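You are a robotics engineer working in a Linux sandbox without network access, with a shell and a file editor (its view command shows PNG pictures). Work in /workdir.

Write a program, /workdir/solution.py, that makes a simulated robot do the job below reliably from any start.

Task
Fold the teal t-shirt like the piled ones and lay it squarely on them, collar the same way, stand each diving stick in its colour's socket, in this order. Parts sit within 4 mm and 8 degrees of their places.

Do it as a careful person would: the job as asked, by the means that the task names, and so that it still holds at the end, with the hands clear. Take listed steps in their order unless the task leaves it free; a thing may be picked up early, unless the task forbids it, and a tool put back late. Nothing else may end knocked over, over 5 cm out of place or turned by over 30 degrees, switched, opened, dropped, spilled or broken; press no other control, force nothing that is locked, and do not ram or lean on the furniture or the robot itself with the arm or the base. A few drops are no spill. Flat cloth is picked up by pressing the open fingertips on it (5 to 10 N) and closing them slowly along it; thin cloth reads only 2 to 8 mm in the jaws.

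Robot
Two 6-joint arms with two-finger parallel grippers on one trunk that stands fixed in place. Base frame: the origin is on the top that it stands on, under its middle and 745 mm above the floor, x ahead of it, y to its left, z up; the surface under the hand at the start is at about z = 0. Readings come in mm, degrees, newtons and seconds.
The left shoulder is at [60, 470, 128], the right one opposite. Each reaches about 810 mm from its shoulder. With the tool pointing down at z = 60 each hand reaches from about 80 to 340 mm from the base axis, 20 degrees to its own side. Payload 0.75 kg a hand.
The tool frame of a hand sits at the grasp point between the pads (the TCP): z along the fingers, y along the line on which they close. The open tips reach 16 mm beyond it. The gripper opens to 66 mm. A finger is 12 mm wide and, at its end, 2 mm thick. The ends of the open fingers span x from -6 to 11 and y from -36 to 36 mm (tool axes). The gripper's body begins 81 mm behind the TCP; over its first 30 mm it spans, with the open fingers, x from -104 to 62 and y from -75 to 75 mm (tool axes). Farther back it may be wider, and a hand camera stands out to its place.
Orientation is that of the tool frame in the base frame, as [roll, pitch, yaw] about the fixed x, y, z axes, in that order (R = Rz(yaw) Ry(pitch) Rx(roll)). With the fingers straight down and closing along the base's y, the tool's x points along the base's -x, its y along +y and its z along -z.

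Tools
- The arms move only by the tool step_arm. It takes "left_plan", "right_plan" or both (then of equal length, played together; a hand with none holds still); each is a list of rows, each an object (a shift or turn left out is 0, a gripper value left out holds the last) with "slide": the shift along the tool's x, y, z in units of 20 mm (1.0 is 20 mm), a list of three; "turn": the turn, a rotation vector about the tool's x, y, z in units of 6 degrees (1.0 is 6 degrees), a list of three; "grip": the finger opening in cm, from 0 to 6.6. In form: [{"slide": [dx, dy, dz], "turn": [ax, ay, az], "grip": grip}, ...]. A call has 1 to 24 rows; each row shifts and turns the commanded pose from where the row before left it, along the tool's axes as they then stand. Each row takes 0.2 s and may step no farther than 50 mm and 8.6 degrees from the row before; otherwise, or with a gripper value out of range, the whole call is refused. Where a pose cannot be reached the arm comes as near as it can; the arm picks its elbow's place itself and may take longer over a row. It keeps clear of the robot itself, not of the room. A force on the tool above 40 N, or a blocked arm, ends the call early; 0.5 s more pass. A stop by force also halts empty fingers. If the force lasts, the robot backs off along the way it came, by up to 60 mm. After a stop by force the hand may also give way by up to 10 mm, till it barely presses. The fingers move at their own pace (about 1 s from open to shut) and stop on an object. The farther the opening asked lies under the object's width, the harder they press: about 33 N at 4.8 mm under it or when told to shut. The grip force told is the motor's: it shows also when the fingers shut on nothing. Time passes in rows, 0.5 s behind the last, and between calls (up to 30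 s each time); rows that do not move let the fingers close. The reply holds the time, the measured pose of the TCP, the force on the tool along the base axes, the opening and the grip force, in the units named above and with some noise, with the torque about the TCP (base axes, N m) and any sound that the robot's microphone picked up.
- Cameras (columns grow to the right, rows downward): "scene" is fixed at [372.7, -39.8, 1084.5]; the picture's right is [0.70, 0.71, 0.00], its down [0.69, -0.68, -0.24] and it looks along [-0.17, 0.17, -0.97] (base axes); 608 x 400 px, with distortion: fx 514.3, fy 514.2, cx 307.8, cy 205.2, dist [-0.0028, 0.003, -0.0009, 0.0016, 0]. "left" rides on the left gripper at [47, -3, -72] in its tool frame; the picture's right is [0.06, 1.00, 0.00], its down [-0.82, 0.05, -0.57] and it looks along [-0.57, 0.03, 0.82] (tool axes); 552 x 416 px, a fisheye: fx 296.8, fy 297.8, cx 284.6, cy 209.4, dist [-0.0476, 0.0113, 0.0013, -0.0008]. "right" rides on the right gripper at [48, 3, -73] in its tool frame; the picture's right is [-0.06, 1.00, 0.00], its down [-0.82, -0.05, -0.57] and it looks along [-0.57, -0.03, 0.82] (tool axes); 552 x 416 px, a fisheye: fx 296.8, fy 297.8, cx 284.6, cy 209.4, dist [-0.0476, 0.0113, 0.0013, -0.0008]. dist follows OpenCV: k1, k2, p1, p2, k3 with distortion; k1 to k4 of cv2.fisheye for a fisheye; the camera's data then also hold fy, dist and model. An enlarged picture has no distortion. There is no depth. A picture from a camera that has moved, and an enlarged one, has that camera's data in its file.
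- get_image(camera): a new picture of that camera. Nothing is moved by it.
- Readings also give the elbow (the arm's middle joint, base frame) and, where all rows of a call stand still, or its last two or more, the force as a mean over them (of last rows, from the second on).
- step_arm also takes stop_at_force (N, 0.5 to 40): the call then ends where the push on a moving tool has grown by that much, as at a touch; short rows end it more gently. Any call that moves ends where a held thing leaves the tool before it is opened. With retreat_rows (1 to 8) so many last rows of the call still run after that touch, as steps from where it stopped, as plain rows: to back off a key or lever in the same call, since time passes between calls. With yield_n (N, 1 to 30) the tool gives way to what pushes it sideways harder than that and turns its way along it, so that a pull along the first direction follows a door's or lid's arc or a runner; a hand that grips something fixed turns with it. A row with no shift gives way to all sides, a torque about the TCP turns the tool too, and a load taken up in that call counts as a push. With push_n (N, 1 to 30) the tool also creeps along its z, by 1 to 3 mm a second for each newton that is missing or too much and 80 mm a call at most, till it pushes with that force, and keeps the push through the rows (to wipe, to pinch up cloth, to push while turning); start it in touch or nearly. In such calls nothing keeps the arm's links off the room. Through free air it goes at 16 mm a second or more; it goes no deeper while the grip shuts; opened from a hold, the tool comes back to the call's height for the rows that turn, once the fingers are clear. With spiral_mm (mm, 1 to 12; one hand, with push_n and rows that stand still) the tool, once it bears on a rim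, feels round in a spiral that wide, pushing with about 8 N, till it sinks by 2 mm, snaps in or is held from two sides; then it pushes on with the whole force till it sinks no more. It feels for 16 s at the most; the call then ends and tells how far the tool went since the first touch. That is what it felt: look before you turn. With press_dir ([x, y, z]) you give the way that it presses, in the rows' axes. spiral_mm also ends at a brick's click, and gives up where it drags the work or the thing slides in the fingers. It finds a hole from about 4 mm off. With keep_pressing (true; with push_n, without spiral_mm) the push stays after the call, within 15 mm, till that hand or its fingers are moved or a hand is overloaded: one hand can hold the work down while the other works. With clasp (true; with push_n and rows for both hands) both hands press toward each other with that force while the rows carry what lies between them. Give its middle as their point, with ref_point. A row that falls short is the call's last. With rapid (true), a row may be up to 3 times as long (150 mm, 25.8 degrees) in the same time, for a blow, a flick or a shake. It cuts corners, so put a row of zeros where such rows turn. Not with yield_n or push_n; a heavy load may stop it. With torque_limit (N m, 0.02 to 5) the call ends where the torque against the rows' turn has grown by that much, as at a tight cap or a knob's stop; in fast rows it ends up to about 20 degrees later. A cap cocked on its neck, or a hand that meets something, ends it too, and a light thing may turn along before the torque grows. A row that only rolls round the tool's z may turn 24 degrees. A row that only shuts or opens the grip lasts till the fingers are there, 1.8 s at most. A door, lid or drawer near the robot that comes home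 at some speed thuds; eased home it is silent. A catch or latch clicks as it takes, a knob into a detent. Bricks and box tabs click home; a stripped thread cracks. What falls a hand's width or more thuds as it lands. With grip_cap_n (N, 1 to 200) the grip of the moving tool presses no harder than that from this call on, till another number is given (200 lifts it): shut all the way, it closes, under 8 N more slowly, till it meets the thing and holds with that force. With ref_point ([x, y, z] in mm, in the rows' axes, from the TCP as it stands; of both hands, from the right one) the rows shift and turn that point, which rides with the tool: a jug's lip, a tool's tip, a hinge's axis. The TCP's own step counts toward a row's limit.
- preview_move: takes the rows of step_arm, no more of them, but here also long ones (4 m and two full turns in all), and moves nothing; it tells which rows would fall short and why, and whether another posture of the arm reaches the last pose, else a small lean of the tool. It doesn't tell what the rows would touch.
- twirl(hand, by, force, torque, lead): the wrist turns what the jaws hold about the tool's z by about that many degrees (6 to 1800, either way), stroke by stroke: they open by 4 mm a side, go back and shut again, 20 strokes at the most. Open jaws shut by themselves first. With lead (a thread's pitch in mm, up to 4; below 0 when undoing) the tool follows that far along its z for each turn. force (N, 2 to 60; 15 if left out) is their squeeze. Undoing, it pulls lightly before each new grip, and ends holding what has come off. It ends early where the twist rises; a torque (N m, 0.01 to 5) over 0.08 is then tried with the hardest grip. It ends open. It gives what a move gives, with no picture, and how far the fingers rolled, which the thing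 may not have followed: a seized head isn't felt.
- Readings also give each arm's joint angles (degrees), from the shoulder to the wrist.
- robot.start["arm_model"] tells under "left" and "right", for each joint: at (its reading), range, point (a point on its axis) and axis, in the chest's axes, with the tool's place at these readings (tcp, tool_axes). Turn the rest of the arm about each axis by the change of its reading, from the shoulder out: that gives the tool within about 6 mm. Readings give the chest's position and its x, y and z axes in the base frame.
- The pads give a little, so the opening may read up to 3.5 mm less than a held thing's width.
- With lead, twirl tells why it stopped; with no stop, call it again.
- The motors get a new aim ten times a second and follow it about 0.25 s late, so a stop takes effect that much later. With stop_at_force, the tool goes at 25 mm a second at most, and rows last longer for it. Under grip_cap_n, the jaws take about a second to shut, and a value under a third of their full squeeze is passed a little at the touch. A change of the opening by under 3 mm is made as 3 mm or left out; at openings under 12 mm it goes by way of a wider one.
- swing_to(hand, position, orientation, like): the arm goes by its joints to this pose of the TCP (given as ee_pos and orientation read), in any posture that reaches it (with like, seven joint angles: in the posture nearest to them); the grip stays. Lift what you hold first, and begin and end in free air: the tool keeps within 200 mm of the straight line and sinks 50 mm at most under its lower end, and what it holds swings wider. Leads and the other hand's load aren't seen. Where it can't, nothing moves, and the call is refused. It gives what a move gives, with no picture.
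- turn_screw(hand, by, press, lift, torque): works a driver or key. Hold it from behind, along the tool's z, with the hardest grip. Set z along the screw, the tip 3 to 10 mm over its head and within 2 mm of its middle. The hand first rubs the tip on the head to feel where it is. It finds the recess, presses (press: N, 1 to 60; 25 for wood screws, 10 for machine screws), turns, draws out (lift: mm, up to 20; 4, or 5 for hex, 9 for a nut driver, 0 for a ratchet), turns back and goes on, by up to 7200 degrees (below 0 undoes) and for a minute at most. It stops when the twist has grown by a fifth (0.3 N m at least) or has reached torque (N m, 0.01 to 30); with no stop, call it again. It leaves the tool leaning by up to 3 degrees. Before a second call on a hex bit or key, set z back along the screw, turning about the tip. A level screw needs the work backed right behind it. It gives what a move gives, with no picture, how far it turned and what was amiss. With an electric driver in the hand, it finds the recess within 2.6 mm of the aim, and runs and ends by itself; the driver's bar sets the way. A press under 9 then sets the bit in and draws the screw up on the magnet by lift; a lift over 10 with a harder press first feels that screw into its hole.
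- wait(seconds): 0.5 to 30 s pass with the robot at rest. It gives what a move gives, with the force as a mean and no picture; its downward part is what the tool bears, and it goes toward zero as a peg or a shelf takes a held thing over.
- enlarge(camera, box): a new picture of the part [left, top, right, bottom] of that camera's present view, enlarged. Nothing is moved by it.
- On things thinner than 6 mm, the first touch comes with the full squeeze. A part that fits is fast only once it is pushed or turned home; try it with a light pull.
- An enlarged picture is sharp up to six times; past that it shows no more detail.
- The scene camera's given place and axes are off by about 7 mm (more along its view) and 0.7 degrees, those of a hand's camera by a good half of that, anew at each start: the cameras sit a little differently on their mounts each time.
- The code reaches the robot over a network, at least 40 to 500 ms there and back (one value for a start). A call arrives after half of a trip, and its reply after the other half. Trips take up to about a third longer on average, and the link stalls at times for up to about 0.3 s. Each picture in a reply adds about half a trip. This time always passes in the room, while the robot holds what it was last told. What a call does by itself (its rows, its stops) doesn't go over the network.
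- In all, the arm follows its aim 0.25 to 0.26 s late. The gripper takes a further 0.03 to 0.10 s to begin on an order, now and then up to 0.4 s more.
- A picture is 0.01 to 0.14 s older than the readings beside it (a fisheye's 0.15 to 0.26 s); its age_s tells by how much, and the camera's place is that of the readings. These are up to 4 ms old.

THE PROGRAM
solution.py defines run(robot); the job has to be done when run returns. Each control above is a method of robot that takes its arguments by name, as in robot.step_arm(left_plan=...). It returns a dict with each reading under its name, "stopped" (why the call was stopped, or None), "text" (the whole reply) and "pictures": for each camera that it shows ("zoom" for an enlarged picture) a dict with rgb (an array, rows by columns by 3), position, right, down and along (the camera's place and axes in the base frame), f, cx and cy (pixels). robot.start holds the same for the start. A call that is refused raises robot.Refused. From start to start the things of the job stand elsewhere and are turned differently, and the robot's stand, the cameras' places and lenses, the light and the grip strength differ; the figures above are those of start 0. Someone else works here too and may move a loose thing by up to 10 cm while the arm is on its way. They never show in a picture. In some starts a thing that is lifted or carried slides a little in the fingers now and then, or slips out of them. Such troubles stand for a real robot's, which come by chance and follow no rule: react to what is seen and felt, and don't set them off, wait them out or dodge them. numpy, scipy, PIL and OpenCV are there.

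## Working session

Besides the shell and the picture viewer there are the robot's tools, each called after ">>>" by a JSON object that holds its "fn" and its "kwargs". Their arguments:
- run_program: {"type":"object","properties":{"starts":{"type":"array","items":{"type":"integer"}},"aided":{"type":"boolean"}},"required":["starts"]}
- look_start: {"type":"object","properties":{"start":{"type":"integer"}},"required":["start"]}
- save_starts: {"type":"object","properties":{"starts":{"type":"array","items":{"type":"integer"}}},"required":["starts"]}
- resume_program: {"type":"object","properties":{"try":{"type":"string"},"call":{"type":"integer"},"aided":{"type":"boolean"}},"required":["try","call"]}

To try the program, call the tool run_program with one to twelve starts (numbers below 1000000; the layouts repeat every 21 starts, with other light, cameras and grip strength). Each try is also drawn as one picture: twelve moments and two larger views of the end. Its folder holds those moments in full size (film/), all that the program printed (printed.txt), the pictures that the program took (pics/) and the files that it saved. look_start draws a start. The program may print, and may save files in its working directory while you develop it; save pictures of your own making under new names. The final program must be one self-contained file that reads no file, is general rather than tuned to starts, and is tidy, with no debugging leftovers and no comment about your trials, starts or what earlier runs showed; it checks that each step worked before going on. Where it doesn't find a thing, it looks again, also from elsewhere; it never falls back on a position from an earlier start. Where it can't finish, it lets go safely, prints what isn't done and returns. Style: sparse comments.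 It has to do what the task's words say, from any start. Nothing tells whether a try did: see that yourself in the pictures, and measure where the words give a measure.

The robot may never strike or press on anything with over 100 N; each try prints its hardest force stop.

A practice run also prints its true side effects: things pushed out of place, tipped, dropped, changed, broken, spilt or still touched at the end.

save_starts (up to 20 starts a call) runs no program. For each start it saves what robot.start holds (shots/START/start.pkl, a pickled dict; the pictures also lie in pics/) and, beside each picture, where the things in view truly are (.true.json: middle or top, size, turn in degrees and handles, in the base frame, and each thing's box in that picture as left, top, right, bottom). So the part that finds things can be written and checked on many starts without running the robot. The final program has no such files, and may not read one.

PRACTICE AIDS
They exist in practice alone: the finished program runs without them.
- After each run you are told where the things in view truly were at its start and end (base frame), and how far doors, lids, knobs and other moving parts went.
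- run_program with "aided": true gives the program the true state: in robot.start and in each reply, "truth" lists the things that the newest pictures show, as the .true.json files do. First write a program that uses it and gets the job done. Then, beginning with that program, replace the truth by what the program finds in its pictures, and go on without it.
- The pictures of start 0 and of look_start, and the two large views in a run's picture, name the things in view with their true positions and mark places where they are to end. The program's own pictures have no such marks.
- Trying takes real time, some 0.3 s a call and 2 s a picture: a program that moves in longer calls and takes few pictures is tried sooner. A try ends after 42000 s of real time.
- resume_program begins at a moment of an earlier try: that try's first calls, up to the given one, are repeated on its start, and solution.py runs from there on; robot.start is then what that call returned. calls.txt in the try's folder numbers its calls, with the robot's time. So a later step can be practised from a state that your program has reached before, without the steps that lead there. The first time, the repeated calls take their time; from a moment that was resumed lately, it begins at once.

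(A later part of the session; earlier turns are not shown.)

```bash
cd /workdir/dev; grep -n "LEFT_GRIPS" src_016/e_shirt.py; sed -n '/def lane_margins/,/def bed_margins/p;/def draw_nearer/,/def [a-z_]*(self, [a-z]*, way/p' src_016/e_shirt.py | head -70; for d in /workdir/runs/016_start*; do echo $(basename $d) L$(( ${d##*start} % 21 )) $(grep -h " lane" $d/log.txt | cut -d']' -f2- | cut -c1-90) $(grep -c NEARER $d/log.txt); done; for d in /workdir/runs/018_start*; do echo $(basename $d) L$(( ${d##*start} % 21 )) $(grep -h " lane" $d/log.txt | cut -d']' -f2- | cut -c1-90) ; done; cat fake3.py
```

```text
8:LEFT_GRIPS, STRETCH = ((13, 62), (388, 80)), 792.0
54:        return (self.spare_reach(lane.places(LEFT_GRIPS)) + 5,
186:        return self.spare_reach(body.places(LEFT_GRIPS)).min() > min(self.spare_reach(self.lane.places(LEFT_GRIPS)).min(), 0) - 15
199:            if body: self.rig.log('  body', body.origin, body.angle, 'reach', self.spare_reach(body.places(LEFT_GRIPS)), 'face up', face_up(self.shirt))  #D
    def lane_margins(self, lane):
        """The lane is where the shirt is folded: it starts in the middle of the hem and runs toward the collar."""
        corners = self.pile.places([(s, w) for s in (0, PILE_LENGTH) for w in (-PILE_WIDTH / 2, PILE_WIDTH / 2)])
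        return (self.spare_reach(lane.places(LEFT_GRIPS)) + 5,
                (norm(lane.places([(5, -140), (5, -100), (5, -60)]) - self.right.shoulder[:2], axis=1).min() - 150) * 2,
                self.edge + vec(5, 30) - lane.places([(410, -60), (320, -230)])[:, 0],
                lane.local(corners)[:, 1].min() - HALF_WIDTH + 15,
                lane.local(self.sticks)[:, 1].min() - HALF_WIDTH,
                off_pile(self.pile, lane.places([(230, 195), (320, 230)])).min() / 2 + 45,
                660 - self.right.distance(lane.place(300, 220)),
                lane.place(20, 132)[0] - 85)

    def bed_margins(self, bed):
    def draw_nearer(self, body, way, inward):
        """Where the left hand cannot get at an end, the right one draws it over by its side, that far from the end."""
        _, s, w = self.end_grips(body, way, 15)
        short = -self.spare_reach(body.place(s[0], w[0]))[0]
        if short > 5:
            among = np.abs(body.local(self.shirt.outline)[:, 0] - s[0] + way * inward) < 8
            edge = self.shirt.farthest(body.axes[1], among)
            to = self.hands.spot(self.shirt, edge, 13)[:2] + body.axes[1] * min(short + 20, 55)
            self.rig.log('NEARER', way, short)  #D
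            self.hands.transport(self.shirt, {"right": (edge, body.angle + 90)}, [[at(to, 18), at(to, 16)]], 30, 13, 20)
            self.look([body.place(CREASE + way * 110, 30)])

    def fold_half(self, body):
        way, opening = V['half'], THIN_PINCH + 4
        self.draw_nearer(body, way, 10)
        grips, s, w = self.end_grips(body, way, opening / 2 - 2)
        root = s - way * opening / 2
        run, shift = 2 * (CREASE - root), self.end_grips(body, -way, opening / 2)[2].mean() - w.mean()
        self.rig.log('HALF', s, w, 'to', root + run, 'shift', shift)  #D
        arc = [both(body, root + run * f, w + shift * f, 32 - V['low'] + abs(run.mean()) * z)
               for f, z in ((0.08, 0.12), (0.28, 0.31), (0.5, 0.38), (0.72, 0.31), (0.92, 0.13), (1, 0))]
        self.hands.transport(self.shirt, grips, [arc], opening, opening / 2 - 2, 35, True)
        self.look([body.place(CREASE - way * 110, 0)])
        return body

    def lay_on_pile(self, angle, way, bias=(0, 0)):
016_start105 L0 lane [100.0, -160.0] 0.0 edge 558.0 [181, 54, 52, 53, 168, 98, 107, 81, 30, 35] 0
016_start108 L3 lane [110.0, -200.0] 0.0 edge 506.0 [102, 16, -18, -9, 106, 45, -23, 52, 58, 45] 0
016_start109 L4 lane [110.0, -170.0] 0.0 edge 558.0 [132, 40, 38, 43, 158, 47, 64, 54, 33, 45] 1
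016_start110 L5 lane [150.0, -260.0] 24.0 edge 570.0 [78, 104, 47, 26, 64, 63, 50, 43, 60, 30] 0
016_start112 L7 lane [120.0, -180.0] 0.0 edge 560.0 [121, 26, 27, 35, 150, 12, 11, 43, 36, 55] 0
016_start115 L10 lane [160.0, -340.0] 21.0 edge 568.0 [-2, 14, -9, 9, 57, -10, 2, 15, 124, 46] 1
016_start116 L11 lane [110.0, -170.0] 0.0 edge 576.0 [170, 40, 38, 61, 176, 37, 126, 74, 33, 45] 0
016_start117 L12 lane [170.0, -320.0] 18.0 edge 568.0 [-21, 3, 12, -5, 53, -12, -1, 48, 102, 63] 0
016_start118 L13 lane [110.0, -170.0] 0.0 edge 562.0 [170, 40, 38, 47, 162, 51, 63, 70, 33, 45] 0
016_start119 L14 lane [120.0, -180.0] 0.0 edge 566.0 [159, 26, 27, 41, 156, 35, 37, 39, 36, 55] 0
016_start122 L17 lane [90.0, -160.0] 0.0 edge 504.0 [181, 60, 47, 9, 124, 110, 148, 89, 36, 25] 0
016_start125 L20 lane [90.0, -160.0] 0.0 edge 522.0 [182, 60, 47, 27, 142, 152, 204, 92, 36, 25] 0
018_start126 L0 lane [100.0, -160.0] 0.0 edge 562.0 [214, 161, 51, 52, 57, 172, 82, 102, 81, 30, 35]
018_start127 L1 lane [140.0, -210.0] 6.0 edge 560.0 [162, 84, 23, 14, 11, 108, 2, 25, 59, 38, 61]
018_start128 L2 lane [180.0, -390.0] 27.0 edge 568.0 [14, -16, 5, 9, 0, 28, -14, 12, 26, 157, 53]
018_start129 L3 lane [110.0, -200.0] 0.0 edge 508.0 [173, 82, 12, -18, -7, 108, 34, -22, 51, 58, 45]
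018_start131 L5 lane [150.0, -260.0] 24.0 edge 572.0 [148, 105, 64, 47, 28, 66, 52, 42, 46, 60, 30]
018_start132 L6 lane [170.0, -350.0] 21.0 edge 572.0 [58, 41, 5, 2, 3, 51, 49, 18, 46, 127, 56]
018_start134 L8 lane [110.0, -170.0] 0.0 edge 572.0 [202, 147, 36, 38, 57, 172, 43, 120, 47, 33, 45]
018_start135 L9 lane [180.0, -380.0] 27.0 edge 564.0 [24, -7, 5, 13, -4, 24, 5, 22, 30, 149, 53]
018_start136 L10 lane [170.0, -360.0] 24.0 edge 566.0 [47, 5, 5, 1, 2, 40, -3, 4, 21, 136, 50]
018_start138 L12 lane [170.0, -350.0] 21.0 edge 562.0 [20, 3, 5, 2, -7, 41, -3, 9, 38, 127, 56]
018_start142 L16 lane [180.0, -390.0] 24.0 edge 572.0 [16, 11, 5, 3, -2, 36, 52, 22, 48, 155, 60]
018_start144 L18 lane [160.0, -300.0] 24.0 edge 570.0 [107, 64, 23, 33, 16, 54, 25, 62, 42, 91, 40]
"""fake3.py K.. : dry run of the whole job with a staged polygon for the cloth"""
import sys,os,inspect; sys.path.insert(0,'/workdir/dev')
import sol; from sol import *
from fake2 import Fake
def go(k):
    d=f'/tmp/fake_start{k}'; os.system(f'rm -rf {d}'); os.makedirs(d); os.chdir(d); f=Fake(k); f.start['truth']=[]
    t=f.T['teal t-shirt']; c=vec(t['centre'][:2]); F=Frame(c,heading(vec(t['neck'][:2])-c))
    f.poly=F.places([(135,0),(60,80),(-60,100),(-120,60),(-120,-30),(-60,-80),(70,-70)]); f.cloth=lambda s:s.poly; f.folds=0
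    sym=lambda h:h+[(s,-w) for s,w in h[::-1]]; neck=[(401,60),(410,49),(402,35),(395,20),(393,0.1)]
    def release(self,hands,opening,*a):
        st={x.function:x.frame for x in inspect.stack()}; job=st['run'].f_locals['shirt']
        if 'draw_out' in st: f.poly=job.bed.places([(15,0),(-200,65),(-410,75),(-440,-10),(-280,-55),(-275,-105),(-45,-50)])
        elif 'lay_by_diagonal' in st: f.poly=job.slant.places([(-22,0),(425,0),(440,170),(360,220),(330,160),(135,255)])
        elif "fetch" in st: f.poly=f.poly+(30,10)
        elif 'lay_by_hem' in st: f.poly=Frame(job.lane.place(18,0),job.lane.angle).places(sym([(-18,150),(230,150),(221,192),(320,230),(357,150)]+neck))
        elif 'fold_in' in st:
            f.folds+=1; hem=f.folds>=2; sl=f.folds>=4
            if f.folds%2==0: f.poly=Frame(job.lane.place(18,0),job.lane.angle).places(sym([(-18,72 if hem else 150)]+([(387,88)] if sl else [(230,150),(221,192),(320,230),(357,150)])+neck))
        elif 'draw_nearer' in st: f.poly=f.poly+job.lane.axes[1]*35*((job.lane.local(f.poly)[:,:1]<100)|('fold_half' not in st))
        elif 'fold_half' in st: f.poly=Frame(job.lane.place(18,0),job.lane.angle).places(sym([(180,88),(387,88)]+neck))
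        elif 'lay_on_pile' in st: f.poly=job.pile.places([(414-s,w) for s,w in sym([(188,92),(387,88)]+neck)]); f.done=True
        old(self,hands,opening,*a)
    Hands.release=release; sol.face_up=lambda s:getattr(f,'done',False); StickJob.still_there=lambda *a:True
    gi=f.get_image; f.get_image=lambda camera:{'pictures':gi(camera)['pictures']}
    if 'sticks' not in sys.argv: StickJob.run=lambda s:None
    else: ShirtJob.run=lambda s:None; f.cloth=None; ShirtJob.look=lambda s,x=None:type('B',(),{'views':[]})
    sol.run(f); print(k,'end',f.c['t'],getattr(f,'done',0),flush=True)
old=Hands.release
if __name__=='__main__':
    for k in [int(a) for a in sys.argv[1:] if a.isdigit()]: go(k)
```

```bash
cd /workdir/dev; cat src/f_sticks.py
```

```text
# ---------------------------------------------------------------- standing the sticks

GRIP_FROM_MIDDLE, STICK_OPENING, BORE = 42.0, 36.0, 10.6


def column(p, top, radius):
    return [vec(*(p[:2] + radius * bearing(a)), z) for z in np.arange(top, 0, -18) for a in range(0, 360, 60)]


def socket_mouth(view, colour, near, radius=45):
    """Middle of the coloured ring round a socket's empty bore; None if no such ring is near."""
    grid = Grid(near - radius, near + radius, 0.5)
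    mask = coloured(view.top(grid, SOCKET_TOP)[0], colour, 0.75).astype(np.float32)
    r = np.hypot(*np.mgrid[-20:20.1:0.5, -20:20.1:0.5])
    rim, bore, beyond = (r > BORE) & (r < BORE + 3), r < BORE, (r > 18) & (r < 20)
    kernel = rim / rim.sum() - bore / bore.sum() - 0.2 * beyond / beyond.sum()
    fit = cv2.filter2D(mask, -1, kernel.astype(np.float32), borderType=cv2.BORDER_CONSTANT)
    socket_mouth.fit = fit.max()  #D
    best = grid.xy.reshape(-1, 2)[fit.argmax()]
    return grid.xy[(fit > fit.max() - 0.04) & (norm(grid.xy - best, axis=2) < 5)].mean(0) if fit.max() > 0.42 else None


def end_of_stick(view, rim, outward):
    """Line of sight to the edge of a held stick's end, looked for round the place rim; None if it is not clear."""
    eye = view.pose()[0]
    across = unit(np.cross(outward, rim - eye))
    ahead = unit(np.cross(rim - eye, across))
    t, u = np.mgrid[-15:11:0.25, -20:20:0.25]
    rgb = view.sample(rim + t[..., None] * ahead + u[..., None] * across)[0]
    inner = (abs(t + 7.5) < 4.5) & (abs(u) < 4)
    inner &= np.ptp(rgb, axis=2) >= np.median(np.ptp(rgb[inner], axis=1))
    hue, saturation, _ = cv2.cvtColor(np.median(rgb[inner], 0)[None, None], cv2.COLOR_RGB2HSV)[0, 0]
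    hsv = cv2.cvtColor(rgb, cv2.COLOR_RGB2HSV)
    like = (abs(wrap(hsv[..., 0] - hue)) < 18 - 11 * saturation) & (hsv[..., 1] > 0.6 * saturation) & (abs(u) < 16)
    like = cv2.morphologyEx(cv2.medianBlur(like.astype(np.uint8), 7), cv2.MORPH_OPEN, np.ones((1, 17)))
    labels = cv2.connectedComponents(cv2.morphologyEx(like, cv2.MORPH_CLOSE, np.ones((11, 1))))[1]
    body = labels == 1 + np.bincount(labels[inner], minlength=2)[1:].argmax()
    end_of_stick.dbg = (rgb, body)  #D
    end = t[body].max(initial=-15)
    if saturation < 0.2 or not -10 < end < 9 or not (body & (t < end - 4)).any():
        return None
    return unit(rim + ahead * end + across * u[body & (abs(t - end + 4) < 2)].mean() - eye)


def stick_in_hand(view, foot, axis):
    """Foot and direction of the held stick, fitted to where its two ends show in the picture."""
    eye = view.pose()[0]
    across = unit(np.cross(axis, eye - foot))
    basis, lever = vec(axis, np.cross(across, axis), across), STICK_LENGTH / 2 + GRIP_FROM_MIDDLE

    def placed(x):
        lean = unit(axis + x[3:] * (0.06, 0.035) @ basis[1:])
        return foot + axis * lever + x[:3] * (6, 2.5, 2) @ basis - lean * lever, lean

    def rims(x):
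        end, lean = placed(x)
        return end + basis[1] * STICK_AXIS, end + lean * STICK_LENGTH - basis[1] * STICK_AXIS

    rays = [end_of_stick(view, rim, axis * sign) for rim, sign in zip(rims(np.zeros(5)), (-1, 1))]
    stick_in_hand.ends = [ray is not None for ray in rays]  #D
    stick_in_hand.dbg = [(end_of_stick(view, rim, axis * sign), end_of_stick.dbg)[1] for rim, sign in zip(rims(np.zeros(5)), (-1, 1))]  #D
    fit = least_squares(lambda x: np.hstack([x] + [np.cross(rim - eye, ray) / 0.5 for rim, ray in zip(rims(x), rays)
                                                   if ray is not None]), np.zeros(5))
    return placed(fit.x)


class StickJob:
    """What is known of the sticks and their sockets, and the steps to stand them."""

    def __init__(self, rig, marks, pile):
        self.rig, self.arm, self.pile = rig, rig.arms["left"], pile
        self.holes = {c: p[:2] for (kind, c), p in marks.items() if kind == "socket"}
        self.lying = {c: (p[:2], vec(0, 1)) for (kind, c), p in marks.items() if kind == "stick"}
        self.standing = set()

    def obstacles(self, but):
        points = column(self.arm.shoulder, 130, 75) + column(vec(0, 0), 500, 25)
        for colour, p in self.holes.items():
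            points += column(p, SOCKET_TOP, 15) + (column(p, STICK_LENGTH + 6, 9) if colour in self.standing else [])
        for colour, (p, along) in self.lying.items():
            points += [at(p + along * s + left_of(along) * w, z) for s in range(-60, 61, 12)
                       for w, z in ((-9, 8), (0, 16), (9, 8)) if colour != but]
        if self.pile is not None:
            points += [at(self.pile.place(s, w), PILE_TOP + 45) for s in np.linspace(0, PILE_LENGTH, 9)
                       for w in np.linspace(-PILE_WIDTH / 2, PILE_WIDTH / 2, 7)]
        return vec(points)

    def note_sticks(self, view):
        lying = {c: stick for c, stick in lying_sticks(view).items() if c not in self.standing}
        self.lying.update(lying)
        return lying

    def note_sockets(self, seen):
        """The stand is rigid, so the sockets out of sight move with those that were seen."""
        both = [c for c in seen if c in self.holes]
        if both:
            old, new = (vec([places[c] for c in both]) @ (1, 1j) for places in (self.holes, seen))
            twist = np.angle(np.vdot(old - old.mean(), new - new.mean())) if len(both) > 1 else 0.0
            for colour, p in self.holes.items():
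                moved = (complex(*p) - old.mean()) * np.exp(1j * twist) + new.mean()
                self.holes[colour] = vec(moved.real, moved.imag)
        self.holes.update(seen)

    def mouths(self, view, radius):
        seen = {c: socket_mouth(view, c, self.holes.get(c, self.stand()), radius) for c in STICKS if c not in self.standing}
        return {c: p for c, p in seen.items() if p is not None}

    def stand(self):
        return np.mean(list(self.holes.values()), 0) if self.holes else vec(270, 350)

    def find_socket(self, colour):
        for roll, shift in ((0, (0, 0)), (60, (0, 0)), (0, (60, 0)), (0, (0, -110)), (0, (0, 110)), (0, (-60, 0))):
            view = look_at(self.rig, "left", at(self.holes.get(colour, self.stand()) + shift, SOCKET_TOP), 290,
                           roll=roll, lowest=200)
            seen = self.mouths(view, 150) if view is not None else {}
            self.note_sockets(seen)
            if colour in seen:
                return True
        return False

    def find_stick(self, colour):
        """Look at a lying stick from above, searching the table if it is not where it was."""
        spots = [self.lying[colour][0]] * 2 if colour in self.lying else []
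        spots += [self.stand() + (90, 0), (420, 330), (420, 130), (280, 520), (400, -30), (200, 250), (200, 130),
                  (130, 330), (400, -200)]
        for i, spot in enumerate(spots):
            for _ in range(2):
                view = look_at(self.rig, "left", at(spot, STICK_AXIS), 270 if i < 2 else 340, roll=50 * (i == 1), lowest=180)
                if view is None or colour not in self.note_sticks(view):
                    break
                if norm(self.lying[colour][0] - spot) < 70:
                    return True
                spot = self.lying[colour][0]
        return False

    def upright(self, colour, held, foot, points):
        """Clearance and tool frame of the best way to stand the held stick in its socket."""
        best = (-np.inf, None)
        for azimuth in range(-180, 180, 10):
            frame = spin("z", azimuth) @ held
            low, high = ((at(self.holes[colour], z) - frame @ foot, frame) for z in (4, 150))
            if self.arm.easy(low, -5) and self.arm.inverse(high) is not None:
                score = (min(clearance(low, points, STICK_OPENING), self.arm.room(*low), 20)
                         - np.abs(self.arm.inverse(low)[[3, 5]]).sum() / 60 - 8 * (not self.arm.easy(high, 10)))
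                best = max(best, (score, frame), key=lambda option: option[0])
        return best

    def plan(self, colour):
        """Grasp near one end with the fingers leaning along the stick, so that they lean when it stands too."""
        middle, along = self.lying[colour]
        points, options = self.obstacles(colour), []
        for top, dip in itertools.product((along, -along), (45, 55, 65, 75)):
            pose = by_tips(at(middle + top * (GRIP_FROM_MIDDLE - 5), 5), aim(heading(-top), dip))
            if self.arm.easy(pose, 10) and self.arm.easy((pose[0] + UP * 60, pose[1]), 10):
                foot = pose[1].T @ (at(middle - top * STICK_LENGTH / 2, STICK_AXIS) - pose[0])
                score, _ = self.upright(colour, aim(0, dip + 90), foot, points)
                options.append((min(score, clearance(pose, points, STICK_OPENING)) - (dip - 45) / 5, top, pose))
        self.rig.log('plan', colour, [round(o[0]) if np.isfinite(o[0]) else None for o in options])  #D
        best = max(options, key=lambda option: option[0], default=[-np.inf])
        return best[1:] if np.isfinite(best[0]) else None

    def holding(self):
        return 10 < self.rig.width("left") < 24

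    def still_there(self, colour, top):
        """Whether the end of the stick that is about to be grasped shows where it was seen."""
        view, end = self.rig.look("left"), self.lying[colour][0] + top * STICK_LENGTH / 2
        shares = []
        for ahead, heights in ((0, (5, 8, 11)), (22, (0, 2, 4))):
            rgb, seen = view.sample(vec([[at(end + top * ahead + left_of(top) * w, z) for w in range(-4, 5, 2)] for z in heights]))
            shares.append((coloured(rgb, colour, 0.75) & seen).mean())
        self.rig.log('  there', colour, vec(shares) * 100)  #D
        return shares[0] > 0.4 > shares[1]

    def pick(self, colour, wary):
        """Returns the held stick's foot and direction in the tool's axes; None if it was not taken."""
        rig, plan = self.rig, self.plan(colour)
        if plan is None:
            return None
        top, (p, frame) = plan
        rig.move(left=[(at(p, 190), frame, STICK_OPENING), (p + UP * 14, frame)])
        rig.settle(2.5, 2, left=(p + UP * 14, frame))
        rig.state('over', ['left'])  #D
        if wary and not self.still_there(colour, top):
            rig.move(left=(at(p, 170), frame))
            return None
        for _ in range(3):
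            rig.step({"left": [row()] * 7}, push_n=6, press_dir=(frame.T @ -UP).tolist())
            rig.state('touch', ['left'])  #D
            if rig.tips("left")[2] < 12:
                break
        rig.grip(["left"], 0, 1)
        rig.state('shut', ['left'])  #D
        p, frame = rig.pose("left")
        level = unit(np.cross(frame[:, 1], UP))
        axis = frame.T @ level * np.sign(level[:2] @ top)
        foot = frame.T @ (at(self.lying[colour][0] - top * STICK_LENGTH / 2, rig.tips("left")[2] + 1) - p) * [1, 0, 1]
        if not self.holding():
            rig.grip(["left"], STICK_OPENING, 1)
        rig.move(left=(at(p, 170), frame))
        rig.state('lifted', ['left'])  #D
        return (foot, axis) if self.holding() else None

    def hover(self, colour, foot, axis):
        """Hold the stick upright beside its socket and see where both are; a doubtful sight is taken anew.

        Returns the tool's frame and the stick's foot and axis; no frame if the stick has slid or the socket is lost.
        """
        rig = self.rig
        for aside in (22, 36 + 8j, 24 - 14j, 22):
            side = unit(vec(0, 1, 0) - axis * axis[1])
            frame = self.upright(colour, vec(np.cross(side, axis), side, axis), foot, self.obstacles(colour))[1]
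            if frame is None:
                break
            here, off = rig.pose("left"), complex(*unit(frame[:2] @ (vec(-47, 0, 72) + foot))) * aside
            goal = at(self.holes[colour] + (off.real, off.imag), 142) - frame @ foot, frame
            rig.move(left=[(at(here[0], max(here[0][2], 250)), here[1]), (goal[0] + UP * 15, frame), goal])
            rig.settle(4, 2, left=goal)
            rig.state('high', ['left'])  #D
            if not self.holding():
                break
            view, (p, now) = rig.look("left"), rig.pose("left")
            end, lean = stick_in_hand(view, p + now @ foot, now @ axis)
            rig.log('  in hand', end - p - now @ foot, np.degrees(norm(lean - now @ axis)), stick_in_hand.ends)  #D
            mouth = socket_mouth(view, colour, self.holes[colour])
            mouth = socket_mouth(view, colour, self.holes[colour], 140) if mouth is None else mouth
            rig.log('  mouth', None if mouth is None else mouth - self.holes[colour], socket_mouth.fit)  #D
            if mouth is not None:
                shift = norm(mouth - self.holes[colour])
                self.note_sockets({colour: mouth})
                if shift < 10 and norm(end - p - now @ foot) < 7 and np.degrees(norm(lean - now @ axis)) < 3:
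                    foot, axis = now.T @ (end - p), now.T @ lean
                    return turned(np.degrees(np.cross(frame @ axis, UP))) @ frame, foot, axis
        return None, foot, axis

    def insert(self, colour, foot, axis):
        rig = self.rig
        for _ in range(3):
            frame, foot, axis = self.hover(colour, foot, axis)
            if frame is None:
                break
            sight = frame @ (foot - (47, 0, -72))
            for _ in range(2):
                goal = at(self.holes[colour], SOCKET_TOP + 8) - frame @ foot, frame
                rig.move(left=(goal[0] + UP * 6, frame))
                rig.settle(1.0, 3, left=goal)
                self.log_hover(colour, goal, foot)  #D
                height = rim = self.press(frame, foot)
                if SOCKET_TOP - 10 < rim and self.holding():
                    rig.step({"left": [row((0, 0, 0))] * 4}, push_n=6, spiral_mm=6, press_dir=(frame.T @ -UP).tolist())
                    rig.log('  spiral', rig.last['text'][-420:].replace('\n', ' '))  #D
                    height = self.press(frame, foot)
                if not self.holding():
                    return False
                if height < 17:
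                    p, now = rig.pose("left")
                    rig.grip(["left"], STICK_OPENING, 1)
                    rig.move(left=[(p - now[:, 2] * 40 + UP * 10, now), (at(p - now[:, 2] * 50, 220), now)])
                    return True
                if height < SOCKET_TOP - 10:
                    break
                foot = foot - frame.T @ sight / sight[2] * np.clip(rim - SOCKET_TOP, -8, 8)
            rig.move(left=(rig.pose("left")[0] + UP * 60, frame))
        self.lay_down(colour)
        return False

    def log_hover(self, colour, goal, foot):  #D
        rig = self.rig  #D
        if not rig.truth: return  #D
        rig.look('left')  #D
        SOCK = {'purple': (-50, -25), 'green': (-50, 25), 'pink': (0, -25), 'yellow': (0, 25), 'blue': (50, -25), 'red': (50, 25)}  #D
        st, t = rig.truth['diving stick stand'], rig.truth[colour + ' diving stick']  #D
        p, now = rig.pose('left')  #D
        rig.log('  low', 'off', (p + now @ foot) - at(self.holes[colour], SOCKET_TOP), 'TRUE', t['centre'][:2] - vec(st['centre'][:2]) - spin('z', wrap(st['yaw'], 90))[:2, :2] @ SOCK[colour], t['foot_top_z'][0] - 36, 'tilt', t['tilt'], 'cam', unit((now @ (vec(47, 0, -72) - foot))[:2]))  #D

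    def press(self, frame, foot):
        """Press the held stick gently down till it sinks no more; returns the height of its foot."""
        height = np.inf
        for _ in range(5):
            self.rig.step({"left": [row()] * 8}, push_n=5, press_dir=(frame.T @ -UP).tolist())
            p, now = self.rig.pose("left")
            before, height = height, (p + now @ foot)[2]
            self.rig.log('  pressed', height, 'xy', (p + now @ foot)[:2], self.rig.force('left'), self.rig.width('left'))  #D
            if height < 9 or height > before - 2:
                break
        return height

    def lay_down(self, colour):
        """Put a stick that is still in the hand back where it lay."""
        rig = self.rig
        plan = self.plan(colour) if self.holding() else None
        if plan is not None:
            p, frame = plan[1]
            here = rig.pose("left")
            rig.move(left=[(at(here[0], 260), here[1]), (at(p, 200), frame), (p + UP * 25, frame)])
            rig.step({"left": [row()] * 12}, push_n=3, press_dir=(frame.T @ -UP).tolist())
            rig.grip(["left"], STICK_OPENING, 1)
            rig.move(left=(at(p, 190), frame))

    def check(self):
        """Forget the sticks whose tops do not show above their sockets."""
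        unseen = set(self.standing)
        for roll in (0, 60, -60):
            view = look_at(self.rig, "left", at(self.stand(), 100), 230, roll=roll, lowest=220) if unseen else None
            for colour in list(unseen) if view is not None else []:
                grid = Grid(self.holes[colour] - 14, self.holes[colour] + 14, 1)
                mask, disc = coloured(view.top(grid, STICK_LENGTH + 6)[0], colour, 0.75), grid.disc(10)
                cover = cv2.filter2D(mask.astype(np.float32), -1, disc / disc.sum())[5:-5, 5:-5].max()
                self.rig.log('check', colour, float(cover) * 100)  #D
                if cover > 0.9:
                    unseen.remove(colour)
        self.standing -= unseen

    def stand_up(self, colour):
        for tries_left in (2, 1, 0):
            known = colour in self.holes and tries_left == 2
            if not (known or self.find_socket(colour)) or not self.find_stick(colour):
                return
            held = self.pick(colour, wary=tries_left > 0)
            if held is not None and self.insert(colour, *held):
                self.standing.add(colour)
                self.lying.pop(colour)
                return

    def run(self):
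        for _ in range(3):
            for colour in ("pink", "yellow", "green", "purple", "red", "blue"):
                if colour not in self.standing:
                    self.stand_up(colour)
            self.check()
            if len(self.standing) == len(STICKS):
                return
            if time.time() - self.rig.t0 > 8500: break  #D
        raise Trouble("not standing in their sockets: the " + ", ".join(set(STICKS) - self.standing) + " stick")
```

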